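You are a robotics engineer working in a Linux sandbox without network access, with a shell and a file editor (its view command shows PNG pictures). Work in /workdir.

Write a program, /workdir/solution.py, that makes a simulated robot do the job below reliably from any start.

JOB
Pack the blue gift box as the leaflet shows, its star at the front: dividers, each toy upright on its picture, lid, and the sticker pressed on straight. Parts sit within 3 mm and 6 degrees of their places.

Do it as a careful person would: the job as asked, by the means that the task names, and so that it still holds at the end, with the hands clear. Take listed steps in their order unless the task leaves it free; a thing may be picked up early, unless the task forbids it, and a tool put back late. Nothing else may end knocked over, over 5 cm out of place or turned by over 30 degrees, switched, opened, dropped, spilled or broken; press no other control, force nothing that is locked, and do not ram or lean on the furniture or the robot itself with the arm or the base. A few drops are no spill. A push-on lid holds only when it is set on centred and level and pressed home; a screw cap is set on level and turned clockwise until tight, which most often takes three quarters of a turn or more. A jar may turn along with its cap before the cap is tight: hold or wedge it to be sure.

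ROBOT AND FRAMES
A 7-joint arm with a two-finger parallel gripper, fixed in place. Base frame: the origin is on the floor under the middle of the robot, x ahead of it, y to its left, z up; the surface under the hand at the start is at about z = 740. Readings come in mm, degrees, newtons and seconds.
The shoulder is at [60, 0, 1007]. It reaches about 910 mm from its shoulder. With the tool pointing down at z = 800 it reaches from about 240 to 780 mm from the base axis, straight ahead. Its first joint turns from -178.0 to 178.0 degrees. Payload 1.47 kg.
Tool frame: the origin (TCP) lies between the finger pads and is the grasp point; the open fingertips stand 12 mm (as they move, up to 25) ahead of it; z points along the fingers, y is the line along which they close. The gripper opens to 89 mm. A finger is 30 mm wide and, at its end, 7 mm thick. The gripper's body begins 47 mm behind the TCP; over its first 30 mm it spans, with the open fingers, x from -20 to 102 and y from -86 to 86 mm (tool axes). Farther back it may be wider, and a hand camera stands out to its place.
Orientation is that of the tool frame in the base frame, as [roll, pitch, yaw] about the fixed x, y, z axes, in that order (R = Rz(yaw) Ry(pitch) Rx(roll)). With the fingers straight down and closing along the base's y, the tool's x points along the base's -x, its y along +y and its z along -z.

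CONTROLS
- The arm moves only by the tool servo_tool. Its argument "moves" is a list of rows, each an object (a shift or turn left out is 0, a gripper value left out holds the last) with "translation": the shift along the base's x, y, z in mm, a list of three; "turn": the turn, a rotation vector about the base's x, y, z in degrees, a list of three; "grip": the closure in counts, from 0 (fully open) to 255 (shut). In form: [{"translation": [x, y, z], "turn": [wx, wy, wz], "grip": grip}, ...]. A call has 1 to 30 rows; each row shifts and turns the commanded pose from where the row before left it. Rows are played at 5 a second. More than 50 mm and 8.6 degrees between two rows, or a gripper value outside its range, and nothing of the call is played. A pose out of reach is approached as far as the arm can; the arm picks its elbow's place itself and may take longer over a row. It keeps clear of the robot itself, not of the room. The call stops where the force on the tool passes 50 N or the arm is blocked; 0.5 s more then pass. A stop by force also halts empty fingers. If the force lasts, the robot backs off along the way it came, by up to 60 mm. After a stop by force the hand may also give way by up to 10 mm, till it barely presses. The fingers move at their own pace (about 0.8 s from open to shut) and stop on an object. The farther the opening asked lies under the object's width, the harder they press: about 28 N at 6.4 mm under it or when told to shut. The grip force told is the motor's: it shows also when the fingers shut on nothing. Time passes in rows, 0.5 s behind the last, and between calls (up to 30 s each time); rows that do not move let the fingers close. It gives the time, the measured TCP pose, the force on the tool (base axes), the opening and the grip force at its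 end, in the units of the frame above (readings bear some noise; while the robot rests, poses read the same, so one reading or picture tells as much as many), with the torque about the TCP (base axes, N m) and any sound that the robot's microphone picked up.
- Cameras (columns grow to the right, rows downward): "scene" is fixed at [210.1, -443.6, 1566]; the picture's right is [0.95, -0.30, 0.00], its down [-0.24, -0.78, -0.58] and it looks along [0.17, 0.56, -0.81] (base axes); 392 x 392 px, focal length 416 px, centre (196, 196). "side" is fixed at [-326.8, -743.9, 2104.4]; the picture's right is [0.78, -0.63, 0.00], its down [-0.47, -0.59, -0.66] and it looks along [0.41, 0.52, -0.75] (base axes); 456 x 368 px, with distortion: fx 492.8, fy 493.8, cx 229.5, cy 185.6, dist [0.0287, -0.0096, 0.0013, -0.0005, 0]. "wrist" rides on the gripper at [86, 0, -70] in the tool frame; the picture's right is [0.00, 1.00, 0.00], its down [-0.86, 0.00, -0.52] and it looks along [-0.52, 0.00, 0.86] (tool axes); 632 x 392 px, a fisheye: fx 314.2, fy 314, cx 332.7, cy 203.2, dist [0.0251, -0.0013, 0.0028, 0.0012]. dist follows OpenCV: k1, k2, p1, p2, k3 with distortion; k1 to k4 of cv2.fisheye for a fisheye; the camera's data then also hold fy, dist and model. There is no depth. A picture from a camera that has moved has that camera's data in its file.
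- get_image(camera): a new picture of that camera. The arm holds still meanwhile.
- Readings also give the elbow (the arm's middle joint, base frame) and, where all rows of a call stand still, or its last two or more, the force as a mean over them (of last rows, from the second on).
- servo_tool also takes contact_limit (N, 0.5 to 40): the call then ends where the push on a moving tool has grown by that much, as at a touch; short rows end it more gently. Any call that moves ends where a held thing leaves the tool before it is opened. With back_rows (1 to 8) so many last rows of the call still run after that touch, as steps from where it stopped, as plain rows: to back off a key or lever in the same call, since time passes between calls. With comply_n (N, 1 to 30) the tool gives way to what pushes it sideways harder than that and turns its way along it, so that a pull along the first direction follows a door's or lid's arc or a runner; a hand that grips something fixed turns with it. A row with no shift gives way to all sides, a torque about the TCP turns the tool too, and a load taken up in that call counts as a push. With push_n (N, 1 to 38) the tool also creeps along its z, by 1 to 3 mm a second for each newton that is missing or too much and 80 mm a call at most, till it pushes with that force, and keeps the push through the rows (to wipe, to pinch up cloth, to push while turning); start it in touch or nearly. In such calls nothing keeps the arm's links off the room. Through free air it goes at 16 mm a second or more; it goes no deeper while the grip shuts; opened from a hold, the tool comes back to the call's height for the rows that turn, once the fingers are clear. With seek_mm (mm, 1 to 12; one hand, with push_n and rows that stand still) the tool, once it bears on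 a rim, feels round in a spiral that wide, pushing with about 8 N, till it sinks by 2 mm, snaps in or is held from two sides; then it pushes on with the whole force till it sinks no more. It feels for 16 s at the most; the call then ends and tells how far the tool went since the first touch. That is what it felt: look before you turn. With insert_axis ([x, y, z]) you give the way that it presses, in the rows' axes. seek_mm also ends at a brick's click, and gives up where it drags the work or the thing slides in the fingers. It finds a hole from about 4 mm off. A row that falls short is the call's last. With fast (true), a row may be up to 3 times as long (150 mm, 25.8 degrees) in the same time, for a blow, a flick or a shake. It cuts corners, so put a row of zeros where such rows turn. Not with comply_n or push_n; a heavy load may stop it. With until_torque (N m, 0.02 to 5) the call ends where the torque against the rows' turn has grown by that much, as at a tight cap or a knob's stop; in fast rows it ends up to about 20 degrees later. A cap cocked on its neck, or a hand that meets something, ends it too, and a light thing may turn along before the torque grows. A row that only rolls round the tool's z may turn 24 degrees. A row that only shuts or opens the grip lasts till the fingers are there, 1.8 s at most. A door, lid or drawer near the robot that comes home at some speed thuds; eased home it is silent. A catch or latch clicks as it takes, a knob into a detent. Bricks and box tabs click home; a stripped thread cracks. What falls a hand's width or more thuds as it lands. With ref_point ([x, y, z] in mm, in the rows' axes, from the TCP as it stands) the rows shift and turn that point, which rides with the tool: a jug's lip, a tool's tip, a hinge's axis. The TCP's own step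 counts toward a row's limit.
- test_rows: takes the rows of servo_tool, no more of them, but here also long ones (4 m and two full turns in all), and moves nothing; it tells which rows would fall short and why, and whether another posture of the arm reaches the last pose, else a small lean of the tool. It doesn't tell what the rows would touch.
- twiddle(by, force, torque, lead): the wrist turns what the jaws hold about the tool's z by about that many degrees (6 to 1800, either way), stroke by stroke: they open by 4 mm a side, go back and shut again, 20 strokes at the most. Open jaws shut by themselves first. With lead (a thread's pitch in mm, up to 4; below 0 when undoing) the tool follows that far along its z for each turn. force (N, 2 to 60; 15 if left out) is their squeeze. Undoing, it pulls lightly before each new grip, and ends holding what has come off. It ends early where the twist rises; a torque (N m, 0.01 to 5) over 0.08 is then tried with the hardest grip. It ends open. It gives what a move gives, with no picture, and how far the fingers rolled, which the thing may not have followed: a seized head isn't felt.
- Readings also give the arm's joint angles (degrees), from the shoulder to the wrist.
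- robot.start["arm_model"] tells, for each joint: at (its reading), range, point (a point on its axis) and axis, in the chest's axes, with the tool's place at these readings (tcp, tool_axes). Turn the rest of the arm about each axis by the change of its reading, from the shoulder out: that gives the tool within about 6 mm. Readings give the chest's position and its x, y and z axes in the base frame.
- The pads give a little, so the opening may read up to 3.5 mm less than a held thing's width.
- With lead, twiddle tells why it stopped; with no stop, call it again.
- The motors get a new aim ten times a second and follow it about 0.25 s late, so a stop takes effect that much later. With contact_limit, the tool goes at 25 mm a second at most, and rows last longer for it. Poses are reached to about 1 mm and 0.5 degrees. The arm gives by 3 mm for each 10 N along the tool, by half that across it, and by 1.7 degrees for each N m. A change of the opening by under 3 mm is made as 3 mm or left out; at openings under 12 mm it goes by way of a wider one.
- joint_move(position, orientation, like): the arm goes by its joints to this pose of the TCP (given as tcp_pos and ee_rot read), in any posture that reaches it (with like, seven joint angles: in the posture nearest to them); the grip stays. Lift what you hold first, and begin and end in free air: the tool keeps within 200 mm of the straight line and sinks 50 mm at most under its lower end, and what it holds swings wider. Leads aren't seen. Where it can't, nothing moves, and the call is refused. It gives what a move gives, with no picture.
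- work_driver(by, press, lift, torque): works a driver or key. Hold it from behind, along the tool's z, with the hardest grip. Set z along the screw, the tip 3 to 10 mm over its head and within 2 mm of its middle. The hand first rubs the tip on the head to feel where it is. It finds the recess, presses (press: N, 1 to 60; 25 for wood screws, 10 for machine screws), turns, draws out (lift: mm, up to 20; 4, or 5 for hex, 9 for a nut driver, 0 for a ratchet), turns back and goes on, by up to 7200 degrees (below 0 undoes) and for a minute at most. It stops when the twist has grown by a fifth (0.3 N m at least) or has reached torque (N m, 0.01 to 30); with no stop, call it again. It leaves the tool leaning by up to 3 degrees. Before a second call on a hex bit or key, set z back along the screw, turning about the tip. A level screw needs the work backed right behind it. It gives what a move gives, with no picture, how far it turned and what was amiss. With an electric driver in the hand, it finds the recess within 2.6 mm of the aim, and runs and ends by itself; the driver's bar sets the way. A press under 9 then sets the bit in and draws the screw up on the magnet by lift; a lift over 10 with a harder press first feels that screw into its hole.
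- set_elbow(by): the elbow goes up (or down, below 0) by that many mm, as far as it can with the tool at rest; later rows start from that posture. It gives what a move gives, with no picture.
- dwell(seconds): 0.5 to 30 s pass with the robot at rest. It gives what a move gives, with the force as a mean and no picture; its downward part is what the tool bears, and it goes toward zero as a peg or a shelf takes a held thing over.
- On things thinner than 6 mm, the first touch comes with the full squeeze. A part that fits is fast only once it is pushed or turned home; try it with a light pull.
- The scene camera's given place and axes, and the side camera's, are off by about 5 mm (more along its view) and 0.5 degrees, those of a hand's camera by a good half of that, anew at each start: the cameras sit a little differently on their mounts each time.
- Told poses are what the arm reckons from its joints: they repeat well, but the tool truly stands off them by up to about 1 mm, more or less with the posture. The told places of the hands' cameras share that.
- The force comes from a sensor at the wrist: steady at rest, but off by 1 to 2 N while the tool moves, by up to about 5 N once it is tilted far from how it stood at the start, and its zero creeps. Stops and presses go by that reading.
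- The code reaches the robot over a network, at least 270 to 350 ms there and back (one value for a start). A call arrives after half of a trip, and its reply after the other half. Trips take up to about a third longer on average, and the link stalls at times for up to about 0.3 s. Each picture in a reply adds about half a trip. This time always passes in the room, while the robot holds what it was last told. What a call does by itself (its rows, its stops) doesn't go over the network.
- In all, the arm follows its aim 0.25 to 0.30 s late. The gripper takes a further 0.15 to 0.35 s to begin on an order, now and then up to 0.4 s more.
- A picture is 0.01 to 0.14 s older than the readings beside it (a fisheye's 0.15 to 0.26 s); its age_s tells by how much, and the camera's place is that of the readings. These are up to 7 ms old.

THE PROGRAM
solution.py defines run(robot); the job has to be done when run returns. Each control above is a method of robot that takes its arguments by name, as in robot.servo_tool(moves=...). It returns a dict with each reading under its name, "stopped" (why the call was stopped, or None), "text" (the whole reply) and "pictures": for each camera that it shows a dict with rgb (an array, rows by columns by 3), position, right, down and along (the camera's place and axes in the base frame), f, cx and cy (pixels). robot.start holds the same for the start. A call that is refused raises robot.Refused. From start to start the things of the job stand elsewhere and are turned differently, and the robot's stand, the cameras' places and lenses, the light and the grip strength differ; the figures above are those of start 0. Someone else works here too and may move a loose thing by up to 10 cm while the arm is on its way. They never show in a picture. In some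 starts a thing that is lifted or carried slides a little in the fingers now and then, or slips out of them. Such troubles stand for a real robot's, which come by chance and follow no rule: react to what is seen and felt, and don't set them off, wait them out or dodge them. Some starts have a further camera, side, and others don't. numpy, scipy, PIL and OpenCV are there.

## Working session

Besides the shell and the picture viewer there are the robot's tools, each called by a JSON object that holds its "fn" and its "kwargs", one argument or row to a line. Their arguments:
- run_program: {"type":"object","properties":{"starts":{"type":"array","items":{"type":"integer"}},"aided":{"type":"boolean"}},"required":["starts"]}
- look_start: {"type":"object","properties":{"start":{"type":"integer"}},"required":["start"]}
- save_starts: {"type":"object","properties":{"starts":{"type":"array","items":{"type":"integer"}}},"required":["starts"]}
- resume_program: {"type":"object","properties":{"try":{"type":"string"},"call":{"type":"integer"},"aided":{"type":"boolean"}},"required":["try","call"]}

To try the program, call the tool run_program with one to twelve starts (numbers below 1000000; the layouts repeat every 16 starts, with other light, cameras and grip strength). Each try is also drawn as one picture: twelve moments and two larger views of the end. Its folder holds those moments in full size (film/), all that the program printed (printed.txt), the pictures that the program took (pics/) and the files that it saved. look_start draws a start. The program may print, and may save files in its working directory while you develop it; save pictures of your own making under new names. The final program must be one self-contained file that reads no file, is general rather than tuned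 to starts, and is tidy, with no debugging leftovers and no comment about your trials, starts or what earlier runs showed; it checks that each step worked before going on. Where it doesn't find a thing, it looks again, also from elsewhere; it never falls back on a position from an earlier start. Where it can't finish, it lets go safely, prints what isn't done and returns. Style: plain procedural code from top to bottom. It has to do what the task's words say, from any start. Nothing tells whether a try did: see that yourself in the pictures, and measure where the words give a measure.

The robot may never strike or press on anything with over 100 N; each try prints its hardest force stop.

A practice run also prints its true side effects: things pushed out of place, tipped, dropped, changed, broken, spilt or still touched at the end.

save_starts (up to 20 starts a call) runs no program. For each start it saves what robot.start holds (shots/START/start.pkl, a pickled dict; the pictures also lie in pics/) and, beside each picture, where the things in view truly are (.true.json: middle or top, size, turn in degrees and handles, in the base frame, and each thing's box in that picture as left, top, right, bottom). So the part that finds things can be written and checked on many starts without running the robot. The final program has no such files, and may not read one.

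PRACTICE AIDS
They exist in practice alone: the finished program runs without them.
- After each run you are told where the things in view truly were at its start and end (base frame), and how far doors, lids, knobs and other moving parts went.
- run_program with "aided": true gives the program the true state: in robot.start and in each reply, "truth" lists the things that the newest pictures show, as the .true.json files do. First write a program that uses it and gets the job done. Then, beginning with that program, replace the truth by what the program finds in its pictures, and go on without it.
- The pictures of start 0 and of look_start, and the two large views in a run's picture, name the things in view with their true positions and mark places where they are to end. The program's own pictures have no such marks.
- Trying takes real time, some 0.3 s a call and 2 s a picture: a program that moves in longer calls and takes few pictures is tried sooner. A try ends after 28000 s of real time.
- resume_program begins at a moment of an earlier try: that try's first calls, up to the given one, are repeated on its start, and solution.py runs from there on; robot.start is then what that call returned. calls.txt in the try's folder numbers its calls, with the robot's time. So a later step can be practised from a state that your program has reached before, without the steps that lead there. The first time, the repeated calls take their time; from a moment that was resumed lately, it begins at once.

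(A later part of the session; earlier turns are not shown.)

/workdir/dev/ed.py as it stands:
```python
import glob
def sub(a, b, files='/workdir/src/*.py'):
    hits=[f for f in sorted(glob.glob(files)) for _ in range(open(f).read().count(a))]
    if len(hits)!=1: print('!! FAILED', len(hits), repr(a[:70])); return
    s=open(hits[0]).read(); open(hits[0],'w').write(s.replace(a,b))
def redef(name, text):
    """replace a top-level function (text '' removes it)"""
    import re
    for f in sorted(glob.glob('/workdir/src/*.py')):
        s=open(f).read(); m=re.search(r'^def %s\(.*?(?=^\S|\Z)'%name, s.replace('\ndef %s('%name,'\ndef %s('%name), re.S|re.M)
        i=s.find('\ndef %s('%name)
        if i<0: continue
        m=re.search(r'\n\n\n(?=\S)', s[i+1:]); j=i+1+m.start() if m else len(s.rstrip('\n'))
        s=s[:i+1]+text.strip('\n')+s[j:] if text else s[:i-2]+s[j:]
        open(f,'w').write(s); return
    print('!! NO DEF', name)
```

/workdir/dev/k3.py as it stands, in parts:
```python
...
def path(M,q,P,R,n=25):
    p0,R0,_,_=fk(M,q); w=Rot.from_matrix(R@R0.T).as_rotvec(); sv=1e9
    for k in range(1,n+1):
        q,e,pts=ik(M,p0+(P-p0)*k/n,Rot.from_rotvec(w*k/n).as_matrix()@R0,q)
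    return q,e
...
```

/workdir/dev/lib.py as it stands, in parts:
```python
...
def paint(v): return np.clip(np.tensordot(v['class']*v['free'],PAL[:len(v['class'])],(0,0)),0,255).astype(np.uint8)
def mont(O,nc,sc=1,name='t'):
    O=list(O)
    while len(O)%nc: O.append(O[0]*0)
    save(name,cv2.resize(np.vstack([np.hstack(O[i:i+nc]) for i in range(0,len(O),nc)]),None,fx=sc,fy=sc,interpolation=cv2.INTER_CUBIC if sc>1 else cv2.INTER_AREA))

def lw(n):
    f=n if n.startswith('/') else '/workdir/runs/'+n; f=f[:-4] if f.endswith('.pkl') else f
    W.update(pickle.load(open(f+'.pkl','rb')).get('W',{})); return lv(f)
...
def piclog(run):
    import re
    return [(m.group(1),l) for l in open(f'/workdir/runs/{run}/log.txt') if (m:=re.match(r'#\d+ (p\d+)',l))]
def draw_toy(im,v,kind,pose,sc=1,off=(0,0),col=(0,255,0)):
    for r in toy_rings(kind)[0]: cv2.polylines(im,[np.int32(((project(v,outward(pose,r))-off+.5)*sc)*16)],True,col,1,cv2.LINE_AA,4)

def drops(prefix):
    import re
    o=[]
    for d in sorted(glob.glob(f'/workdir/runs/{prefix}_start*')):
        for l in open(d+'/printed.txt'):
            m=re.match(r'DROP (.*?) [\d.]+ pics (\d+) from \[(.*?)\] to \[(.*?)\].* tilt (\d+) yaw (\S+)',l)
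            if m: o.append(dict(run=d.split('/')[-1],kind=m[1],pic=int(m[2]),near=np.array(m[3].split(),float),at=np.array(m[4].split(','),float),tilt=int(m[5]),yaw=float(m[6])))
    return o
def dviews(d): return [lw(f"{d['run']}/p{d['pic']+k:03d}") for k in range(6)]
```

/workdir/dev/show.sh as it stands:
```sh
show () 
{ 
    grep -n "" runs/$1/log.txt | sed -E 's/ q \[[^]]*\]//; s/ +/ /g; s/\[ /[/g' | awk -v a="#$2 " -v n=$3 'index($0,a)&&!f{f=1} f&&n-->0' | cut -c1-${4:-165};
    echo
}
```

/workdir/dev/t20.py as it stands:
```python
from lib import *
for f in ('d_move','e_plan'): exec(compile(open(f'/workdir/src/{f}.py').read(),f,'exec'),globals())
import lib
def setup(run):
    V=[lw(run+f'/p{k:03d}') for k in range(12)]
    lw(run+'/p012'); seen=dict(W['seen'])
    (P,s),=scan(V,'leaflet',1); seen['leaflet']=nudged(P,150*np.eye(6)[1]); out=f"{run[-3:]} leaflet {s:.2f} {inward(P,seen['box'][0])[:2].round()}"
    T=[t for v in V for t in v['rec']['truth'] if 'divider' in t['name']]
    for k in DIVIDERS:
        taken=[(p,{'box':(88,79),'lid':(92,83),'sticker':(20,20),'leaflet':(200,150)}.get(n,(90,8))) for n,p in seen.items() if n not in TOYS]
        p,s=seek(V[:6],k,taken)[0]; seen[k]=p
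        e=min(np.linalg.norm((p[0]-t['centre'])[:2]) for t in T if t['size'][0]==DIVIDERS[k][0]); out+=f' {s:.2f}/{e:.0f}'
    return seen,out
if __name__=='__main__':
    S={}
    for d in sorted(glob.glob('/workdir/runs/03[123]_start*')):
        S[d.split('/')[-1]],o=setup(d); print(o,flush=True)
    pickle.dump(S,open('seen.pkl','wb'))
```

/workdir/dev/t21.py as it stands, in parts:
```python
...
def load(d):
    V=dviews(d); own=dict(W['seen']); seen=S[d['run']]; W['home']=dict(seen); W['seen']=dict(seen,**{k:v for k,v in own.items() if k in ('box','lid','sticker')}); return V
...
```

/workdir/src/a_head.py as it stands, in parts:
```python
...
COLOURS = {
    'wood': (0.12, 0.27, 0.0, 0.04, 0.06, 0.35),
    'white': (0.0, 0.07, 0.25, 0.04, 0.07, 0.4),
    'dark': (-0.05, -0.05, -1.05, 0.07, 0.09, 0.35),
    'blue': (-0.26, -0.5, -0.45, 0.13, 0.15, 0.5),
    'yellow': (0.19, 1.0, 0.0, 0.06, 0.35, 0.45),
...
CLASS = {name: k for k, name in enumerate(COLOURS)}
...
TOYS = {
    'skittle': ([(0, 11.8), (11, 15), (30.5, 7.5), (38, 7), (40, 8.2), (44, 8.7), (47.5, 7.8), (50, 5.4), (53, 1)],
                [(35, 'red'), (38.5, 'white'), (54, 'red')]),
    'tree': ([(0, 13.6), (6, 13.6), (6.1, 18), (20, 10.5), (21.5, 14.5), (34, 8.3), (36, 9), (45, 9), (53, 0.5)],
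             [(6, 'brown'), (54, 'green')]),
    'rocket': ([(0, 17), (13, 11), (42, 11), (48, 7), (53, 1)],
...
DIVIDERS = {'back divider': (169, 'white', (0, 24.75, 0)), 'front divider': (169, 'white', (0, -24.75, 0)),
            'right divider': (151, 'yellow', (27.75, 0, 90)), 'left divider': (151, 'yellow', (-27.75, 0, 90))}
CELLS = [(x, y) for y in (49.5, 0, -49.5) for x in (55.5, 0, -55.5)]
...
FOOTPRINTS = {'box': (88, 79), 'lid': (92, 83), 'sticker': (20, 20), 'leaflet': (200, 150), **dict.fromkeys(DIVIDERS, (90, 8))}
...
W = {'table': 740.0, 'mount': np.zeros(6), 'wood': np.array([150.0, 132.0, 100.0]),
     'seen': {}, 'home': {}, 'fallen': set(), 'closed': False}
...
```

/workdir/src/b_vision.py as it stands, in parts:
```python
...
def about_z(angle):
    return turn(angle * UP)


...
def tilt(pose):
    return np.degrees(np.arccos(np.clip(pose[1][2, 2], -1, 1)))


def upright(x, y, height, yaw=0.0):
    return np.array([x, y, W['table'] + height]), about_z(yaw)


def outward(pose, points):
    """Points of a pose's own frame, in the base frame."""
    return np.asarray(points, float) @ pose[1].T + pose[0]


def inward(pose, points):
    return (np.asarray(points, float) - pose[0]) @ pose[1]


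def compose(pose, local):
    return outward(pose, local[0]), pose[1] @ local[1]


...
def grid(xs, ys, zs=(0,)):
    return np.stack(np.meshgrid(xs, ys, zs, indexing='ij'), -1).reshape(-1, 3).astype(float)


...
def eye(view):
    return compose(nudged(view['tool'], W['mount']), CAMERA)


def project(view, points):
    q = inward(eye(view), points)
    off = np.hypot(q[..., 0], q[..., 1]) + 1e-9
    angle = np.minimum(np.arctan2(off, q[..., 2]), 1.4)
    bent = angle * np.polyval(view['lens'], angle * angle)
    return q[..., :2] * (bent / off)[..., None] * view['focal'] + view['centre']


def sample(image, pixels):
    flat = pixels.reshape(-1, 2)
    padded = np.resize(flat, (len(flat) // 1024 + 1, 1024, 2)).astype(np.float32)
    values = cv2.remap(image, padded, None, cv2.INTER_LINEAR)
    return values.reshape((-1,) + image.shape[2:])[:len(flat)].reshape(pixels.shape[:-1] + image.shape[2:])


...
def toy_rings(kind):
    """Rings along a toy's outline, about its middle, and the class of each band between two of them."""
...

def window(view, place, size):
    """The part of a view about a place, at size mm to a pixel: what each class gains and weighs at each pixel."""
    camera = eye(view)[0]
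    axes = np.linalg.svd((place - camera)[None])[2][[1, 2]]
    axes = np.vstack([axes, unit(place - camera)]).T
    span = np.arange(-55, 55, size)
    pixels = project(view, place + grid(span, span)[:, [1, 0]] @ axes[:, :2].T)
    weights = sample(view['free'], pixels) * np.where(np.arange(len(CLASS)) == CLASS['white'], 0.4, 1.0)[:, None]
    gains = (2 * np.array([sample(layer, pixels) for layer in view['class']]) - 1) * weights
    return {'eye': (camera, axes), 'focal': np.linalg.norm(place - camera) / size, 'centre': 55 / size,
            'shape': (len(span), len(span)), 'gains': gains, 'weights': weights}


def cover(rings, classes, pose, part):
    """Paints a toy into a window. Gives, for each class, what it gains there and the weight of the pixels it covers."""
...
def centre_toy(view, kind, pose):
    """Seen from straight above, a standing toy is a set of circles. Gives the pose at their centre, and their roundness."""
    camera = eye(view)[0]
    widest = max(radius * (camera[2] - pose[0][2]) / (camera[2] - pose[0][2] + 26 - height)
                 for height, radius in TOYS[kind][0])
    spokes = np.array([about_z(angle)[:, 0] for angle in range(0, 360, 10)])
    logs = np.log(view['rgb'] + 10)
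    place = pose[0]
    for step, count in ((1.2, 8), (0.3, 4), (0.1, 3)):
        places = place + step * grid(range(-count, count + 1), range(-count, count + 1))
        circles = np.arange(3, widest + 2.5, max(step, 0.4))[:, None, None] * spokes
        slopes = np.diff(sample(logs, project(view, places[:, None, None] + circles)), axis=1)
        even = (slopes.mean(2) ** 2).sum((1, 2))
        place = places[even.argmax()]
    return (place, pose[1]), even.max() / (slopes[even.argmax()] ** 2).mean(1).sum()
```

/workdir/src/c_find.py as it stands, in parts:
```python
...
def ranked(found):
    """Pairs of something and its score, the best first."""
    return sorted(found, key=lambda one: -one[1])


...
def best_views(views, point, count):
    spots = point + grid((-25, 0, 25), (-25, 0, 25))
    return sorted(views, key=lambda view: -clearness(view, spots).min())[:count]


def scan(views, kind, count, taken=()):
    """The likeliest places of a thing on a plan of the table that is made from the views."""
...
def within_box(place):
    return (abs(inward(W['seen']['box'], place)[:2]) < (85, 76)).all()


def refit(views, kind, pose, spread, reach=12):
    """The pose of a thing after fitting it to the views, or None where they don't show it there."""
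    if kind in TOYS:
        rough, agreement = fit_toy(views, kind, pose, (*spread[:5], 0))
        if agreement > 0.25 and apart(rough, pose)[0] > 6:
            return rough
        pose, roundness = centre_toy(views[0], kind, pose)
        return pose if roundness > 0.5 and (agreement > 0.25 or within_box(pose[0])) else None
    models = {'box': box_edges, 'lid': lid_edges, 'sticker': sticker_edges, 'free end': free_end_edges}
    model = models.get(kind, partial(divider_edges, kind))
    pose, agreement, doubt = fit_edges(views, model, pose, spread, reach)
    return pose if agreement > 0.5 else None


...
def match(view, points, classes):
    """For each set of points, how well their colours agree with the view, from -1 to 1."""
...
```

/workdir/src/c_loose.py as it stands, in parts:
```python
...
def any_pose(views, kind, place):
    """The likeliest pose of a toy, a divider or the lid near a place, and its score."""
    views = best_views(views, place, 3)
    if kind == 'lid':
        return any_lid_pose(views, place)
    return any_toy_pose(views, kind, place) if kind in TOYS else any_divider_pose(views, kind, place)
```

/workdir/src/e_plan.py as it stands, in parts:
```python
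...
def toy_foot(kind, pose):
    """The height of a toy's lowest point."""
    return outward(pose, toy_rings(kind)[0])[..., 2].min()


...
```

```bash
cd /workdir/dev; cat > t24.py <<'E'
from lib import *
import re,os
# dataset: overhead toy pictures
f='/workdir/dev/over.pkl'
if not os.path.exists(f):
    D=[]
    for d in sorted(glob.glob('/workdir/runs/03[0-9]_start*'))+sorted(glob.glob('/workdir/runs/02[0-9]_start*')):
        run=d.split('/')[-1]
        try: L=open(d+'/log.txt').read().split('\n')
        except: continue
        for i,l in enumerate(L):
            m=re.match(r'#\d+ (p\d+) locate<find_toy',l)
            if not m: continue
            m2=re.match(r'\s+refit (\w+) ',L[i+1])
            if not m2 or m2[1] not in TOYS: continue
            if not os.path.exists(f'{d}/{m[1]}.pkl'): continue
            kind=m2[1]; r=pickle.load(open(f'{d}/{m[1]}.pkl','rb')); t=[t for t in r['truth'] if kind in t['name']]
            D.append((run,m[1],kind,t[0] if t else None,np.array(r['pictures']['wrist']['position'])))
    pickle.dump(D,open(f,'wb'))
D=pickle.load(open(f,'rb'))
def centre2(view, kind, pose, mode):
    camera = eye(view)[0]
    widest = max(radius * (camera[2] - pose[0][2]) / (camera[2] - pose[0][2] + 26 - height) for height, radius in TOYS[kind][0])
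    spokes = np.array([about_z(angle)[:, 0] for angle in range(0, 360, 10)])
    logs = np.log(view['rgb'] + 10)
    place = pose[0]
    for step, count in ((1.0, 9), (0.3, 4), (0.1, 3)):
        places = place + step * grid(range(-count, count + 1), range(-count, count + 1))
        circles = np.arange(3, widest + 2.5, max(step, 0.4))[:, None, None] * spokes
        slopes = np.diff(sample(logs, project(view, places[:, None, None] + circles)), axis=1)/max(step,0.4)
        if mode==1: slopes = slopes/np.sqrt(np.linalg.norm(slopes,axis=-1,keepdims=True)+0.01)
        if mode==2: slopes = slopes/(np.linalg.norm(slopes,axis=-1,keepdims=True)+0.05)
        if mode==4: slopes = slopes/(np.linalg.norm(slopes,axis=-1,keepdims=True)+0.15)
        even = ((np.median(slopes,2) if mode==3 else slopes.mean(2)) ** 2).sum((1, 2))
        place = places[even.argmax()]
    return (place, pose[1]), even.max() / (slopes[even.argmax()] ** 2).mean(1).sum()
if __name__=='__main__':
  R={}
  for run,p,kind,t,cam in D:
    if t is None or t['tilt']>3 or np.linalg.norm(cam[:2]-t['centre'][:2])>8: continue
    inb=t['foot_top_z'][0]>742
    if not inb and np.random.rand()>0.3: continue
    v=lw(f'{run}/{p}'); cam=eye(v)[0]
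    pose=(np.array([cam[0],cam[1],766.+4*inb]),np.eye(3))
    neg=[]
    if inb:
        for c in CELLS:
            q=outward(W['seen']['box'],(*c,30))
            if np.linalg.norm(q[:2]-cam[:2])<60 and all(np.linalg.norm(q[:2]-x['centre'][:2])>30 for x in v['rec']['truth'] if 'wooden' in x['name']): neg.append(q)
    for mode in range(5):
        P,ro=centre2(v,kind,pose,mode)
        R.setdefault((mode,kind,inb),[]).append((ro,np.linalg.norm(P[0][:2]-t['centre'][:2])))
        for q in neg[:1]: R.setdefault((mode,'neg',True),[]).append((centre2(v,kind,(q,np.eye(3)),mode)[1],0))
  for k in sorted(R,key=lambda k:(k[2],k[1],k[0])):
    a=np.array(R[k]); print(k,len(a),np.percentile(a[:,0],[0,10,50,100]),np.percentile(a[:,1],[50,100]))
E
time python3 t24.py
```

```text
(0, 'bell', False) 3 [0.8  0.8  0.83 0.86] [0.63 2.09]
(1, 'bell', False) 3 [0.74 0.75 0.79 0.82] [0.63 1.97]
(2, 'bell', False) 3 [0.69 0.7  0.75 0.78] [0.63 1.97]
(3, 'bell', False) 3 [0.78 0.78 0.82 0.83] [0.54 1.9 ]
(4, 'bell', False) 3 [0.73 0.74 0.78 0.81] [0.63 1.97]
(0, 'drum', False) 1 [0.92 0.92 0.92 0.92] [1.09 1.09]
(1, 'drum', False) 1 [0.91 0.91 0.91 0.91] [1. 1.]
(2, 'drum', False) 1 [0.88 0.88 0.88 0.88] [1. 1.]
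(3, 'drum', False) 1 [0.92 0.92 0.92 0.92] [1.13 1.13]
(4, 'drum', False) 1 [0.91 0.91 0.91 0.91] [1. 1.]
(0, 'rocket', False) 5 [0.94 0.95 0.96 0.97] [0.72 1.52]
(1, 'rocket', False) 5 [0.95 0.95 0.95 0.96] [0.72 1.52]
(2, 'rocket', False) 5 [0.9  0.9  0.9  0.91] [0.67 1.42]
(3, 'rocket', False) 5 [0.93 0.94 0.96 1.  ] [0.8  1.42]
(4, 'rocket', False) 5 [0.94 0.94 0.94 0.95] [0.67 1.42]
(0, 'skittle', False) 2 [0.77 0.77 0.78 0.79] [0.57 0.64]
(1, 'skittle', False) 2 [0.69 0.69 0.71 0.73] [0.49 0.7 ]
(2, 'skittle', False) 2 [0.62 0.63 0.66 0.71] [0.46 0.69]
(3, 'skittle', False) 2 [0.78 0.78 0.8  0.81] [0.5  0.56]
(4, 'skittle', False) 2 [0.68 0.68 0.7  0.73] [0.42 0.62]
(0, 'toadstool', False) 4 [0.79 0.8  0.84 0.86] [0.46 0.98]
(1, 'toadstool', False) 4 [0.64 0.67 0.74 0.78] [0.47 1.23]
(2, 'toadstool', False) 4 [0.53 0.57 0.68 0.72] [0.49 1.36]
(3, 'toadstool', False) 4 [0.76 0.79 0.84 0.87] [0.53 0.86]
(4, 'toadstool', False) 4 [0.63 0.66 0.74 0.78] [0.4  1.23]
(0, 'tree', False) 4 [0.67 0.68 0.72 0.87] [0.54 1.06]
(1, 'tree', False) 4 [0.62 0.63 0.66 0.82] [0.51 1.06]
(2, 'tree', False) 4 [0.58 0.59 0.62 0.8 ] [0.51 1.06]
(3, 'tree', False) 4 [0.68 0.68 0.73 0.86] [0.49 1.44]
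(4, 'tree', False) 4 [0.63 0.64 0.68 0.84] [0.51 1.06]
(0, 'bell', True) 9 [0.6  0.63 0.67 0.69] [0.78 1.13]
(1, 'bell', True) 9 [0.62 0.65 0.67 0.71] [0.74 1.13]
(2, 'bell', True) 9 [0.61 0.61 0.67 0.7 ] [0.69 1.13]
(3, 'bell', True) 9 [0.59 0.62 0.66 0.71] [0.88 1.12]
(4, 'bell', True) 9 [0.63 0.64 0.67 0.71] [0.74 1.13]
(0, 'cupcake', True) 6 [0.81 0.81 0.83 0.86] [0.61 1.22]
(1, 'cupcake', True) 6 [0.82 0.83 0.85 0.89] [0.6  1.12]
(2, 'cupcake', True) 6 [0.74 0.75 0.79 0.85] [0.67 1.02]
(3, 'cupcake', True) 6 [0.72 0.75 0.85 0.88] [0.73 1.34]
(4, 'cupcake', True) 6 [0.8  0.81 0.84 0.89] [0.62 1.12]
(0, 'drum', True) 7 [0.87 0.88 0.9  0.92] [0.63 1.08]
(1, 'drum', True) 7 [0.89 0.9  0.91 0.94] [0.63 0.99]
(2, 'drum', True) 7 [0.79 0.8  0.82 0.93] [0.63 0.99]
(3, 'drum', True) 7 [0.79 0.81 0.84 0.96] [0.85 1.36]
(4, 'drum', True) 7 [0.88 0.89 0.9  0.96] [0.63 0.99]
(0, 'lighthouse', True) 8 [0.78 0.79 0.82 0.83] [0.66 1.25]
(1, 'lighthouse', True) 8 [0.79 0.8  0.82 0.87] [0.67 1.31]
(2, 'lighthouse', True) 8 [0.64 0.65 0.69 0.8 ] [0.65 1.31]
(3, 'lighthouse', True) 8 [0.7  0.7  0.75 0.78] [0.64 1.33]
(4, 'lighthouse', True) 8 [0.76 0.76 0.79 0.86] [0.67 1.31]
(0, 'neg', True) 88 [0.11 0.18 0.27 0.57] [0. 0.]
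(1, 'neg', True) 88 [0.19 0.22 0.31 0.52] [0. 0.]
(2, 'neg', True) 88 [0.17 0.24 0.33 0.62] [0. 0.]
(3, 'neg', True) 88 [0.02 0.08 0.46 0.93] [0. 0.]
(4, 'neg', True) 88 [0.18 0.23 0.31 0.53] [0. 0.]
(0, 'rocket', True) 37 [0.73 0.74 0.84 0.9 ] [0.49 1.36]
(1, 'rocket', True) 37 [0.69 0.71 0.84 0.89] [0.51 1.49]
(2, 'rocket', True) 37 [0.59 0.67 0.81 0.86] [0.48 1.91]
(3, 'rocket', True) 37 [0.59 0.7  0.81 0.9 ] [0.59 1.33]
(4, 'rocket', True) 37 [0.64 0.66 0.81 0.87] [0.48 1.49]
(0, 'skittle', True) 10 [0.52 0.54 0.59 0.62] [0.67 1.15]
(1, 'skittle', True) 10 [0.59 0.61 0.67 0.74] [0.58 1.15]
(2, 'skittle', True) 10 [0.56 0.62 0.69 0.79] [0.54 1.15]
(3, 'skittle', True) 10 [0.29 0.29 0.37 0.44] [0.6 0.9]
(4, 'skittle', True) 10 [0.58 0.62 0.68 0.77] [0.54 1.15]
(0, 'toadstool', True) 9 [0.6  0.61 0.79 0.89] [0.91 1.56]
(1, 'toadstool', True) 9 [0.73 0.74 0.75 0.87] [0.78 1.5 ]
(2, 'toadstool', True) 9 [0.59 0.64 0.67 0.82] [0.85 1.5 ]
(3, 'toadstool', True) 9 [0.43 0.47 0.77 0.87] [0.78 1.66]
(4, 'toadstool', True) 9 [0.68 0.71 0.75 0.86] [0.78 1.5 ]
(0, 'tower', True) 8 [0.91 0.93 0.94 0.95] [0.77 1.52]
(1, 'tower', True) 8 [0.89 0.89 0.92 0.94] [0.77 1.52]
(2, 'tower', True) 8 [0.72 0.74 0.8  0.88] [0.77 1.62]
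(3, 'tower', True) 8 [0.85 0.87 0.9  0.96] [0.74 1.61]
(4, 'tower', True) 8 [0.82 0.83 0.88 0.93] [0.77 1.55]
(0, 'tree', True) 17 [0.16 0.17 0.19 0.69] [10.26 13.36]
(1, 'tree', True) 17 [0.45 0.46 0.5  0.74] [0.69 1.1 ]
(2, 'tree', True) 17 [0.33 0.45 0.5  0.7 ] [0.69 5.35]
(3, 'tree', True) 17 [0.21 0.22 0.31 0.61] [0.66 1.09]
(4, 'tree', True) 17 [0.46 0.48 0.52 0.75] [0.72 1.1 ]
real	1m4.329s
user	1m2.640s
sys	0m1.724s
```

```bash
cd /workdir; grep -h "slipped\|left the tool" runs/0[23]*/printed.txt | head -30; cat dev/t21.py; source dev/show.sh; show 035_start218 194 30 200
```

```text
T 598 the lid slipped out of the fingers
T 192 the rocket slipped out of the fingers
! 403 swing<travel<line_up cupcake 981 left the tool; the commanded p heard: thud
T 403 the cupcake slipped out of the fingers
T 382 the cupcake slipped out of the fingers
T 52 the long divider slipped out of the fingers
! 229 swing<travel<line_up tree 930 left the tool; the commanded p
T 229 the tree slipped out of the fingers
T 351 the bell slipped out of the fingers
T 186 the rocket slipped out of the fingers
T 328 the tree slipped out of the fingers
T 186 the rocket slipped out of the fingers
from t20 import *
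S=pickle.load(open('seen.pkl','rb'))
def load(d):
    V=dviews(d); own=dict(W['seen']); seen=S[d['run']]; W['home']=dict(seen); W['seen']=dict(seen,**{k:v for k,v in own.items() if k in ('box','lid','sticker')}); return V
def say(h,d):
    if not h: return 'NONE'
    path,op,P,c=h; t=path[1]; l=compose(inverse(t),P)
    return f"c {c:5.1f} open {op:.0f} lean {180-tilt(t):.0f} roll {roll(t):.0f} stretch {stretch(t):.0f} tip {tip_height(t,op)-740:.1f} held z {l[1][:,2].round(1)} at {l[0].round()}"
if 'd' in sys.argv[1]:
  for d in drops('032'):
    V=load(d); kind={'long divider':'back divider','short divider':'left divider'}[d['kind']]; t=time.time()
    for k in DIVIDERS: W['seen'].pop(k)
    P,s=any_pose(V[2:5],kind,d['at'])
    h=best_hold(divider_holds(P),obstacles(kind,P[0]))
    print(d['run'][-3:],d['kind'][:5],d['tilt'],f"e {np.linalg.norm(outward(P,(0,0,-18))-d['at']):.0f}",say(h,d),f'{time.time()-t:.0f}s',flush=True)
if 't' in sys.argv[1]:
  for d in drops('033'):
    V=load(d); kind=d['kind']; t=time.time(); box=W['seen']['box']
    for k,(L,_,(x,y,yaw)) in DIVIDERS.items(): W['seen'][k]=compose(box,(np.array([x,y,40]),about_z(yaw)))
    for k in TOYS: W['seen'].pop(k,0)
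    for v in V:
        for t_ in v['rec']['truth']:
            if 'wooden' in t_['name']: W['seen'][t_['name'][7:]]=(np.array(t_['centre']),np.eye(3))
    P,s=any_pose(V[3:6],kind,d['at']+[3,-3,4])
    gap=toy_foot(kind,P)-W['table']-4*within_box(P[0]); P=raised(P,-gap*(gap<5))
    h=best_hold(toy_holds(kind,P),obstacles(kind,P[0])) if tilt(P)>10 else None
    print(d['run'][-3:],kind[:5],d['tilt'],'box' if within_box(P[0]) else '   ',f"s {s:.2f} e {np.linalg.norm(P[0]-d['at']):.0f} gap {gap:.0f} tilt {tilt(P):.0f}",say(h,d) if tilt(P)>10 else '',f'{time.time()-t:.0f}s',flush=True)
265: #194 385s move<lift<travel [346.9, 548.8, 929.6] F [-0.3, 0.0, -0.8] w 88.8
266: #195 388s swing<travel<views_about [390.1, 535.9, 971.9] F [-0.2, 0.1, -0.2] w 88.8
267: #196 389s move<travel<views_about [390.3, 535.9, 972.1] F [-0.1, 0.4, -0.2] w 88.8
268:#197 p027 views_about<outlooks<search 
269: #198 395s swing<travel<views_about [326.5, 515.8, 972.4] F [-0.1, 0.3, -0.2] w 88.8
270: #199 396s move<travel<views_about [326.8, 515.6, 972.1] F [-0.1, -0.4, -0.4] w 88.8
271:#200 p028 views_about<outlooks<search 
272: #201 400s swing<travel<views_about [306.8, 579.0, 972.2] F [0.0, -0.1, -0.4] w 88.8
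273: #202 401s move<travel<views_about [306.9, 578.8, 972.3] F [-0.1, -0.2, -0.4] w 88.8
274:#203 p029 views_about<outlooks<search 
275: any_pose rocket [483. 357. 765.6] -> [480.6 354.2 769.3] [-2. 41. 135.2] -0.08
276: any_pose rocket [231. 486. 765.6] -> [222. 488.9 772.6] [29.1 39.3 43.7] -0.08
277: any_pose rocket [423. 531. 765.6] -> [369.5 535.4 767.9] [-2.2 14.2 171.3] -0.25
278: any_pose rocket [234. 513. 765.6] -> [251.7 448.8 766.9] [-39.7 56.9 -23.5] -0.09
279: any_pose rocket [315. 594. 765.6] -> [235.9 514.4 784.9] [114.7 6.8 172.7] 0.10
280: any_pose rocket [423. 504. 765.6] -> [412.7 490.7 780.1] [-1.5 70.7 -92.4] -0.08
281: any_pose rocket [348.8 557.6 765.6] -> [318.6 576.1 772.7] [6.5 0. 0. ] -0.03
282: #204 409s swing<travel<survey [-87.9, 403.4, 1054.6] F [0.3, 0.4, -0.4] w 88.8
283: #205 410s move<travel<survey [-86.9, 404.0, 1055.1] F [0.2, -0.2, -0.1] w 88.8
284:#206 p030 survey<outlooks<search 
285: #207 412s swing<travel<survey [135.3, 423.2, 1054.6] F [0.0, -0.2, -0.2] w 88.8
286: #208 413s move<travel<survey [134.6, 423.3, 1055.0] F [0.0, 0.0, -0.4] w 88.8
287:#209 p031 survey<outlooks<search 
288: #210 416s swing<travel<survey [335.6, 330.5, 1054.6] F [0.3, 0.2, -0.2] w 88.8
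289: #211 418s move<travel<survey [336.7, 329.1, 1054.8] F [0.0, 0.2, -0.3] w 88.8
290:#212 p032 survey<outlooks<search 
291: #213 422s swing<travel<survey [463.5, 147.9, 1054.7] F [0.0, 0.0, -0.3] w 88.8
292: #214 423s move<travel<survey [464.3, 146.8, 1054.5] F [0.2, -0.1, -0.3] w 88.8
293:#215 p033 survey<outlooks<search 
294: #216 426s swing<travel<survey [483.3, -75.3, 1054.9] F [0.1, -0.1, -0.1] w 88.8
```

```bash
cd /workdir/dev; python3 - <<'E'
from lib import *
L=[(int(l[1:].split()[0]),p) for p,l in piclog('035_start218')]
P=[p for c,p in L if c>=190][:4]; print(P)
O=[]
for p in P:
    v=lw('035_start218/'+p); c=project(v,np.array([398,526,770.])).astype(int); 
    x0,y0=np.clip(c[0]-70,0,632-140),np.clip(c[1]-70,0,392-140)
    O+= [v['raw'][y0:y0+140,x0:x0+140], paint(v)[y0:y0+140,x0:x0+140]]
mont(O,4,2.5)
E
```

```text
['p026', 'p027', 'p028', 'p029']
```

View /workdir/v/t.png

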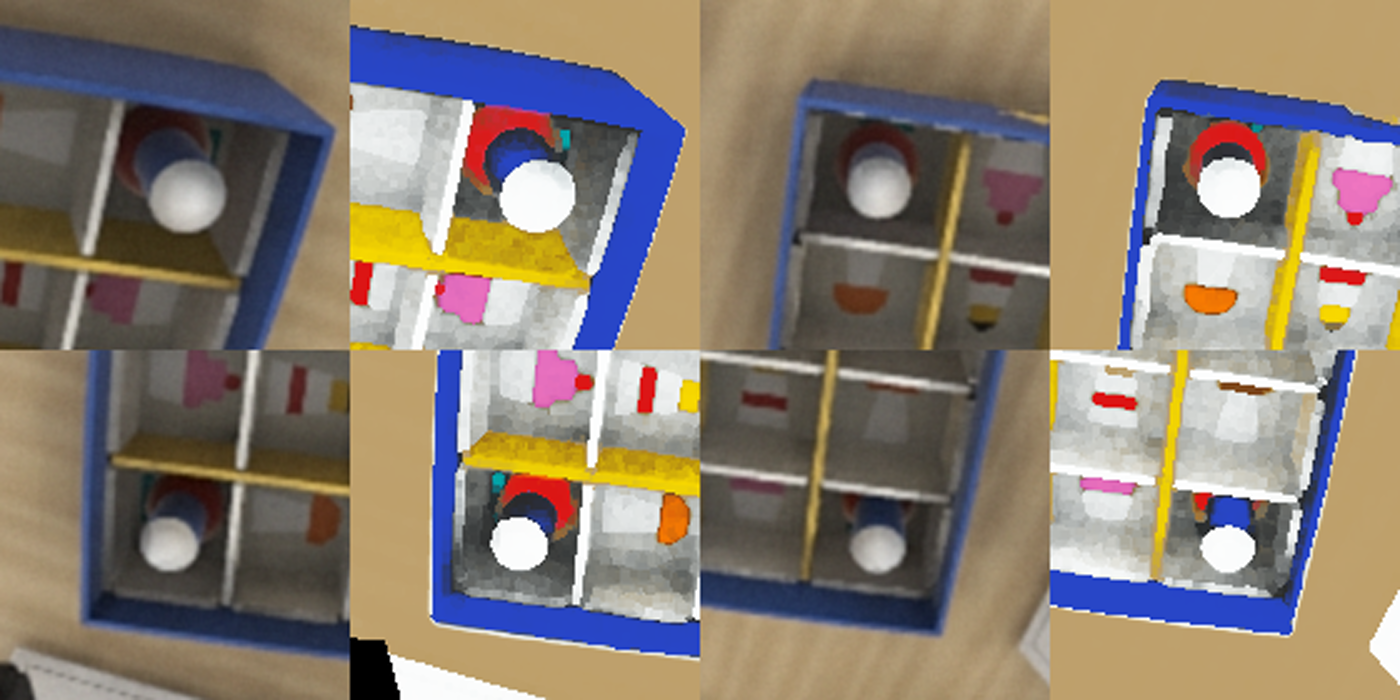

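```bash
cd /workdir/dev; cat > e1.py <<'E'
from ed import *
sub('''def window(view, place, size):
''','''def unhidden(camera, place, points):
    """Which of the points about a place are hidden from the camera by no wall of the box and no divider."""
    camera, place, points = (inward(W['seen']['box'], one) for one in (camera, place, points))
    clear = np.ones(len(points), bool)
    for side, (axis, wall, top) in product((-1, 1), ((0, 85, 62), (1, 76, 62), (0, 26, 40), (1, 23, 40))):
        if side * camera[axis] > wall > side * place[axis] or side * camera[axis] < wall < side * place[axis] - 3:
            crossing = camera + (points - camera) * (side * wall - camera[axis]) / (points - camera)[:, [axis]]
            clear &= (crossing[:, 2] > top) | (abs(crossing[:, 1 - axis]) > (79, 88)[axis])
    return clear


def window(view, place, size):
''')
sub('''    pixels = project(view, place + grid(span, span)[:, [1, 0]] @ axes[:, :2].T)
    weights = sample(view['free'], pixels) * np.where(np.arange(len(CLASS)) == CLASS['white'], 0.4, 1.0)[:, None]
''','''    points = place + grid(span, span)[:, [1, 0]] @ axes[:, :2].T
    pixels = project(view, points)
    weights = sample(view['free'], pixels) * unhidden(camera, place, points)
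    weights = weights * np.where(np.arange(len(CLASS)) == CLASS['white'], 0.4, 1.0)[:, None]
''')
sub('''((1.2, 8), (0.3, 4), (0.1, 3))''','''((1.0, 9), (0.3, 4), (0.1, 3))''')
sub('''        even = (slopes.mean(2) ** 2).sum((1, 2))
''','''        slopes /= np.sqrt(np.linalg.norm(slopes, axis=-1, keepdims=True) + 0.005)
        even = (slopes.mean(2) ** 2).sum((1, 2))
''')
sub("roundness > 0.5 and","roundness > 0.4 and")
E
python3 e1.py; cat t20.py; cat > t25.py <<'E'
from t20 import *
S=pickle.load(open('seen.pkl','rb'))
exec(open('/workdir/src/f_mend.py').read())
def load(d):
    V=dviews(d); own=dict(W['seen']); seen=S[d['run']]; W['home']=dict(seen); W['seen']=dict(seen,**{k:v for k,v in own.items() if k in ('box','lid','sticker')}); return V
par=int(sys.argv[1])
for n,d in enumerate(drops('033')):
    if n%2!=par: continue
    V=load(d); kind=d['kind']; t=time.time(); box=W['seen']['box']
    for k,(L,_,(x,y,yaw)) in DIVIDERS.items(): W['seen'][k]=compose(box,(np.array([x,y,40]),about_z(yaw)))
    for k in TOYS: W['seen'].pop(k,0)
    for v in V:
        for t_ in v['rec']['truth']:
            if 'wooden' in t_['name']: W['seen'][t_['name'][7:]]=(np.array(t_['centre']),np.eye(3))
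    W['seen'][kind]=upright(*d['near'][:2],26)
    leaflet = [(W['seen']['leaflet'], FOOTPRINTS['leaflet'])]
    views=V[:3]
    places = [pose[0] for pose, _ in scan(views, kind, 6, leaflet)]+[W['seen'][kind][0]]+list(outward(box,[(x,y,30) for x,y in CELLS]))
    R=[any_pose(views,kind,p) for p in places]
    e=[np.linalg.norm(P[0]-d['at']) for P,_ in R]
    f=lambda I,good: max([R[i][1] for i in I if (e[i]<20)==good],default=-1)
    P,s=any_pose(V[3:6],kind,ranked(R)[0][0][0])
    print(d['run'][-3:],kind[:5],d['tilt'],'box' if within_box(d['at']) else '   ',f"scan {f(range(7),True):.2f} {f(range(7),False):.2f} cells {f(range(7,16),True):.2f} {f(range(7,16),False):.2f} final {s:.2f} e {np.linalg.norm(P[0]-d['at']):.0f} tilt {tilt(P):.0f}",f'{time.time()-t:.0f}s',flush=True)
E
(OMP_NUM_THREADS=1 python3 t25.py 0 > o0.txt 2>&1 & OMP_NUM_THREADS=1 python3 t25.py 1 > o1.txt 2>&1; wait); cat o0.txt o1.txt
```

```text
from lib import *
for f in ('d_move','e_plan'): exec(compile(open(f'/workdir/src/{f}.py').read(),f,'exec'),globals())
import lib
def setup(run):
    V=[lw(run+f'/p{k:03d}') for k in range(12)]
    lw(run+'/p012'); seen=dict(W['seen'])
    (P,s),=scan(V,'leaflet',1); seen['leaflet']=nudged(P,150*np.eye(6)[1]); out=f"{run[-3:]} leaflet {s:.2f} {inward(P,seen['box'][0])[:2].round()}"
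    T=[t for v in V for t in v['rec']['truth'] if 'divider' in t['name']]
    for k in DIVIDERS:
        taken=[(p,{'box':(88,79),'lid':(92,83),'sticker':(20,20),'leaflet':(200,150)}.get(n,(90,8))) for n,p in seen.items() if n not in TOYS]
        p,s=seek(V[:6],k,taken)[0]; seen[k]=p
        e=min(np.linalg.norm((p[0]-t['centre'])[:2]) for t in T if t['size'][0]==DIVIDERS[k][0]); out+=f' {s:.2f}/{e:.0f}'
    return seen,out
if __name__=='__main__':
    S={}
    for d in sorted(glob.glob('/workdir/runs/03[123]_start*')):
        S[d.split('/')[-1]],o=setup(d); print(o,flush=True)
    pickle.dump(S,open('seen.pkl','wb'))
212 rocke 98     scan 0.83 0.79 cells -1.00 0.75 final 0.85 e 2 tilt 97 17s
212 skitt 102 box scan 0.93 0.39 cells 0.93 0.39 final 0.89 e 2 tilt 103 23s
212 light 0 box scan 0.41 0.86 cells 0.42 0.63 final 0.25 e 2384 tilt 0 21s
212 cupca 0 box scan 0.89 0.34 cells 0.89 0.43 final 0.85 e 2 tilt 0 24s
213 rocke 98     scan 0.88 0.69 cells -1.00 0.68 final 0.88 e 0 tilt 97 17s
213 skitt 0     scan 0.83 0.34 cells 0.83 0.34 final 0.81 e 1 tilt 1 23s
213 light 97     scan 0.65 0.84 cells -1.00 0.63 final 0.25 e 6712 tilt 0 19s
213 tower 0     scan 0.87 0.70 cells -1.00 0.35 final 0.88 e 1 tilt 0 19s
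213 drum 0     scan 0.55 0.68 cells -1.00 0.21 final 0.13 e 146 tilt 140 19s
214 tree 103     scan 0.78 0.26 cells -1.00 0.26 final 0.84 e 2 tilt 101 21s
214 toads 85     scan 0.82 0.27 cells -1.00 0.46 final 0.88 e 3 tilt 85 24s
214 bell 0     scan 0.85 0.55 cells -1.00 0.47 final 0.87 e 2 tilt 0 19s
214 cupca 77     scan 0.86 0.35 cells 0.86 0.41 final 0.87 e 1 tilt 80 21s
215 rocke 98     scan 0.84 0.57 cells -1.00 0.54 final 0.86 e 2 tilt 97 17s
215 skitt 100     scan 0.74 0.30 cells 0.73 0.72 final 0.84 e 2 tilt 103 23s
215 light 97     scan -1.00 0.79 cells -1.00 0.49 final 0.58 e 158 tilt 140 25s
215 cupca 77     scan 0.86 0.44 cells -1.00 0.42 final 0.88 e 2 tilt 80 21s
216 rocke 98     scan 0.86 0.22 cells -1.00 0.46 final 0.85 e 1 tilt 98 18s
216 skitt 48 box scan 0.80 0.33 cells 0.80 0.32 final 0.73 e 3 tilt 45 24s
216 light 97     scan 0.69 0.70 cells -1.00 0.71 final 0.65 e 89 tilt 177 20s
216 tower 93     scan 0.83 -0.19 cells -1.00 0.25 final 0.88 e 1 tilt 93 22s
212 tree 103     scan 0.85 0.38 cells 0.85 0.25 final 0.87 e 1 tilt 102 22s
212 toads 85     scan 0.71 0.30 cells -1.00 0.30 final 0.76 e 1 tilt 85 18s
212 bell 0     scan 0.84 0.28 cells -1.00 0.20 final 0.84 e 3 tilt 0 20s
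212 drum 90     scan 0.85 0.24 cells -1.00 0.22 final 0.87 e 3 tilt 92 21s
213 tree 0 box scan 0.70 0.29 cells 0.70 0.29 final 0.80 e 0 tilt 1 21s
213 toads 85     scan 0.84 0.40 cells -1.00 0.44 final 0.85 e 2 tilt 82 22s
213 bell 103     scan 0.89 0.38 cells -1.00 0.31 final 0.91 e 1 tilt 102 19s
213 cupca 61 box scan 0.82 0.18 cells 0.82 0.35 final 0.71 e 1 tilt 65 23s
214 rocke 0 box scan 0.72 0.58 cells 0.72 0.27 final 0.87 e 2 tilt 1 18s
214 skitt 100     scan 0.86 0.39 cells -1.00 0.41 final 0.80 e 2 tilt 104 26s
214 light 97     scan 0.64 0.82 cells 0.64 0.56 final 0.25 e 1347 tilt 0 20s
214 tower 93     scan 0.88 0.27 cells -1.00 0.25 final 0.89 e 1 tilt 93 19s
214 drum 90     scan 0.87 0.29 cells -1.00 0.26 final 0.82 e 2 tilt 92 21s
215 tree 0 box scan 0.51 0.26 cells 0.51 0.26 final 0.66 e 2 tilt 2 19s
215 toads 85     scan 0.82 0.52 cells -1.00 0.52 final 0.86 e 2 tilt 82 18s
215 tower 93     scan 0.82 0.41 cells -1.00 0.43 final 0.89 e 2 tilt 94 24s
215 drum 90 box scan 0.83 0.56 cells 0.82 0.27 final 0.85 e 5 tilt 90 22s
216 tree 0 box scan 0.80 0.27 cells 0.80 0.27 final 0.85 e 1 tilt 1 20s
216 toads 51 box scan 0.93 0.32 cells 0.93 0.32 final 0.90 e 2 tilt 52 21s
216 bell 103     scan 0.90 0.31 cells -1.00 0.45 final 0.91 e 0 tilt 101 19s
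216 drum 90     scan 0.82 0.40 cells -1.00 0.17 final 0.81 e 3 tilt 89 20s
```

```bash
cd /workdir/dev; grep -n "def unhidden" ../src/*.py; cat > t26.py <<'E'
from t20 import *
S=pickle.load(open('seen.pkl','rb'))
def load(d):
    V=dviews(d); own=dict(W['seen']); seen=S[d['run']]; W['home']=dict(seen); W['seen']=dict(seen,**{k:v for k,v in own.items() if k in ('box','lid','sticker')}); return V
O=[]
for n,d in enumerate(drops('033')):
    if (d['run'][-3:],d['kind']) not in (('212','lighthouse'),('213','lighthouse'),('215','lighthouse'),('212','rocket'),('213','drum'),('213','tower')): continue
    V=load(d); kind=d['kind']; box=W['seen']['box']
    leaflet = [(W['seen']['leaflet'], FOOTPRINTS['leaflet'])]
    views=V[:3]
    places = [pose[0] for pose, _ in scan(views, kind, 6, leaflet)]+list(outward(box,[(x,y,30) for x,y in CELLS]))
    R=ranked(any_pose(views,kind,p) for p in places)
    P,s=[r for r in R if np.linalg.norm(r[0][0]-d['at'])>20][0]
    print(d['run'],kind,inward(box,P[0]),tilt(P),s,'true',inward(box,d['at']))
    for v in views:
        c=project(v,P[0]).astype(int); x0,y0=np.clip(c[0]-50,0,632-100),np.clip(c[1]-50,0,392-100)
        im=cv2.resize(v['raw'][y0:y0+100,x0:x0+100],None,fx=2.4,fy=2.4,interpolation=cv2.INTER_CUBIC); draw_toy(im,v,kind,P,2.4,(x0,y0)); O.append(im)
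mont(O,6,1)
E
python3 t26.py
```

```text
../src/b_vision.py:245:def unhidden(camera, place, points):
033_start212 rocket [-113.26   86.86  117.86] 128.70531556748438 0.7946784070166342 true [120.44 -42.98  12.9 ]
033_start212 lighthouse [  -7.76 -100.69  220.8 ] 146.08154688690908 0.8632710731193889 true [48.25  4.44 29.9 ]
033_start213 lighthouse [-90.92  15.63 248.46] 152.10112566407727 0.8381936847648067 true [ -66.08 -137.88   12.9 ]
033_start213 tower [ -20.99 -329.24   40.21] 169.6082553434854 0.6952262564518941 true [ -22.25 -323.37  100.9 ]
033_start213 drum [-208.4  -193.65   23.71] 147.1520797066643 0.6809021913199013 true [-100.01 -101.64   22.9 ]
033_start215 lighthouse [  64.43 -214.08   69.75] 148.29360375815205 0.7922873781375344 true [ 145.54 -177.06   12.4 ]
```

View /workdir/v/t.png

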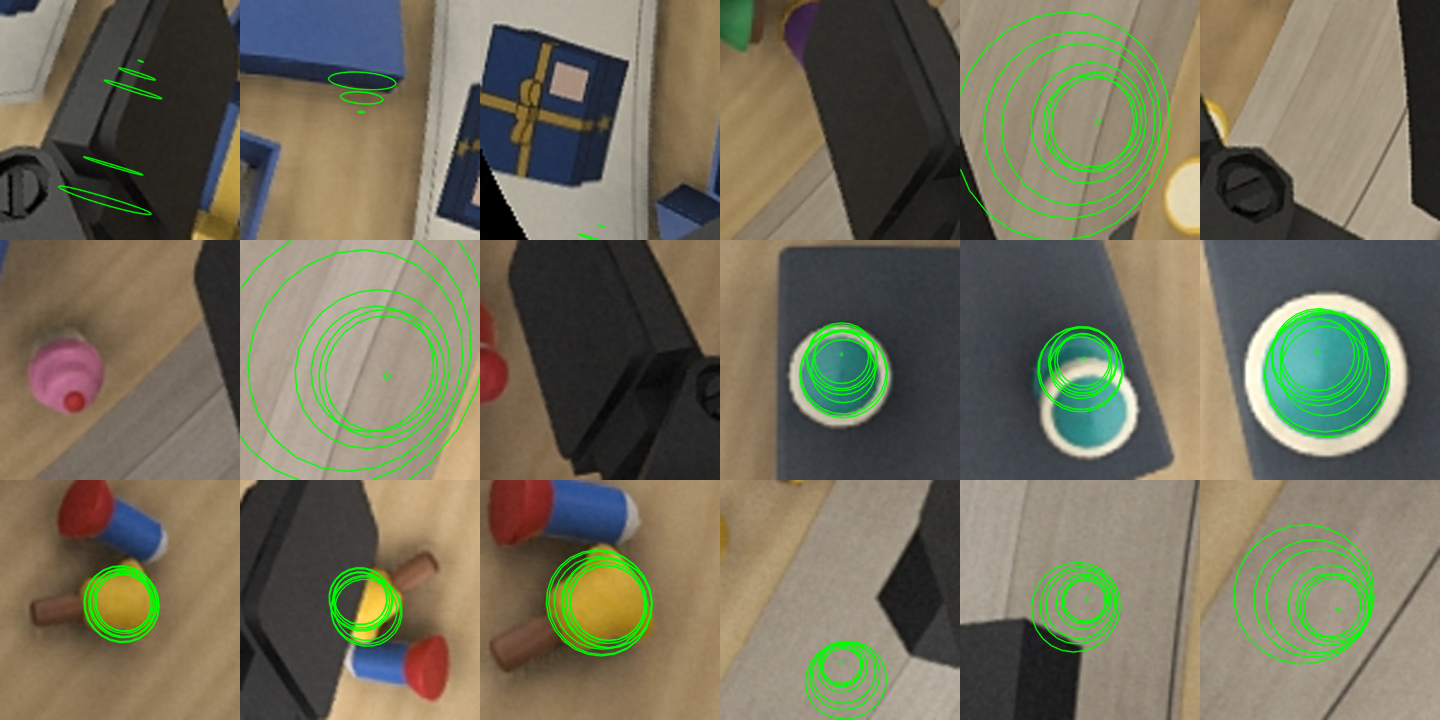

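```bash
cd /workdir/dev; cat > t25.py <<'E'
from t20 import *
S=pickle.load(open('seen.pkl','rb'))
def load(d):
    V=dviews(d); own=dict(W['seen']); seen=S[d['run']]; W['home']=dict(seen); W['seen']=dict(seen,**{k:v for k,v in own.items() if k in ('box','lid','sticker')}); return V
def rec(views,kind,place,at):
    P,s=any_pose(views,kind,place); vs=best_views(views,place,3)
    g,w=sum(cover(*toy_rings(kind), P, window(view, P[0], 1.0)) for view in vs)
    return dict(P=P,s=s,g=g,w=w,e=np.linalg.norm(P[0]-at),foot=toy_foot(kind,P)-W['table'],box=inward(W['seen']['box'],P[0]))
par=int(sys.argv[1]); OUT=[]
for n,d in enumerate(drops('033')):
    if n%2!=par: continue
    V=load(d); kind=d['kind']; box=W['seen']['box']
    leaflet = [(W['seen']['leaflet'], FOOTPRINTS['leaflet'])]
    views=V[:3]
    places = [pose[0] for pose, _ in scan(views, kind, 6, leaflet)]+[upright(*d['near'][:2],26)[0]]+list(outward(box,[(x,y,30) for x,y in CELLS]))
    OUT.append((d,[rec(views,kind,p,d['at']) for p in places],rec(V[3:6],kind,d['at']+[3,-3,4],d['at'])))
pickle.dump(OUT,open(f'cand{par}.pkl','wb'))
E
(OMP_NUM_THREADS=1 python3 t25.py 0 > o0.txt 2>&1 & OMP_NUM_THREADS=1 python3 t25.py 1 > o1.txt 2>&1; wait); cat o0.txt o1.txt
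cat > t27.py <<'E'
from lib import *
D=pickle.load(open('cand0.pkl','rb'))+pickle.load(open('cand1.pkl','rb'))
def score(kind,r,a,b,k):
    g,w=r['g'],r['w']
    need=np.array([n in {c for _,c in TOYS[kind][1]}-{'white','brown'} for n in COLOURS])
    sh=(g+w+a)/(2*w+b)
    return np.exp(np.average(np.log(sh),weights=np.sqrt(w)+k*need))*(r['foot']<82)
for a,b,k in ((20,40,1e-6),(4,40,20),(4,40,50),(2,40,50),(5,100,50),(10,100,1000)):
    good=np.array([max([score(d['kind'],r,a,b,k) for r in R if r['e']<20],default=0) for d,R,F in D])
    bad=np.array([max([score(d['kind'],r,a,b,k) for r in R if r['e']>20],default=0) for d,R,F in D])
    fin=np.array([score(d['kind'],F,a,b,k) for d,R,F in D])
    print(a,b,k,'good',np.sort(good)[:6],'bad',np.sort(bad)[-6:],'final',np.sort(fin)[:4],'wrong',[(D[i][0]['run'][-3:],D[i][0]['kind']) for i in np.flatnonzero(bad>good)])
E
python3 t27.py
```

```text
20 40 1e-06 good [0.   0.44 0.63 0.63 0.64 0.67] bad [0.77 0.77 0.79 0.81 0.86 0.9 ] final [0.59 0.61 0.71 0.72] wrong [('212', 'lighthouse'), ('213', 'lighthouse'), ('213', 'drum'), ('215', 'lighthouse'), ('216', 'lighthouse'), ('214', 'lighthouse')]
4 40 20 good [0.   0.23 0.4  0.42 0.53 0.6 ] bad [0.58 0.59 0.62 0.68 0.69 0.76] final [0.41 0.57 0.66 0.67] wrong [('212', 'lighthouse'), ('215', 'lighthouse')]
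4 40 50 good [0.   0.19 0.33 0.36 0.48 0.55] bad [0.58 0.6  0.63 0.69 0.72 0.77] final [0.36 0.56 0.63 0.64] wrong [('212', 'lighthouse'), ('215', 'lighthouse')]
2 40 50 good [0.   0.15 0.3  0.33 0.48 0.54] bad [0.58 0.59 0.63 0.69 0.7  0.77] final [0.35 0.56 0.63 0.63] wrong [('212', 'lighthouse'), ('215', 'lighthouse')]
5 100 50 good [0.   0.16 0.32 0.34 0.45 0.51] bad [0.57 0.58 0.61 0.68 0.71 0.75] final [0.34 0.52 0.6  0.6 ] wrong [('212', 'lighthouse'), ('215', 'lighthouse')]
10 100 1000 good [0.   0.15 0.29 0.31 0.39 0.46] bad [0.65 0.7  0.72 0.79 0.82 0.83] final [0.31 0.51 0.55 0.57] wrong [('212', 'lighthouse'), ('215', 'lighthouse')]
```

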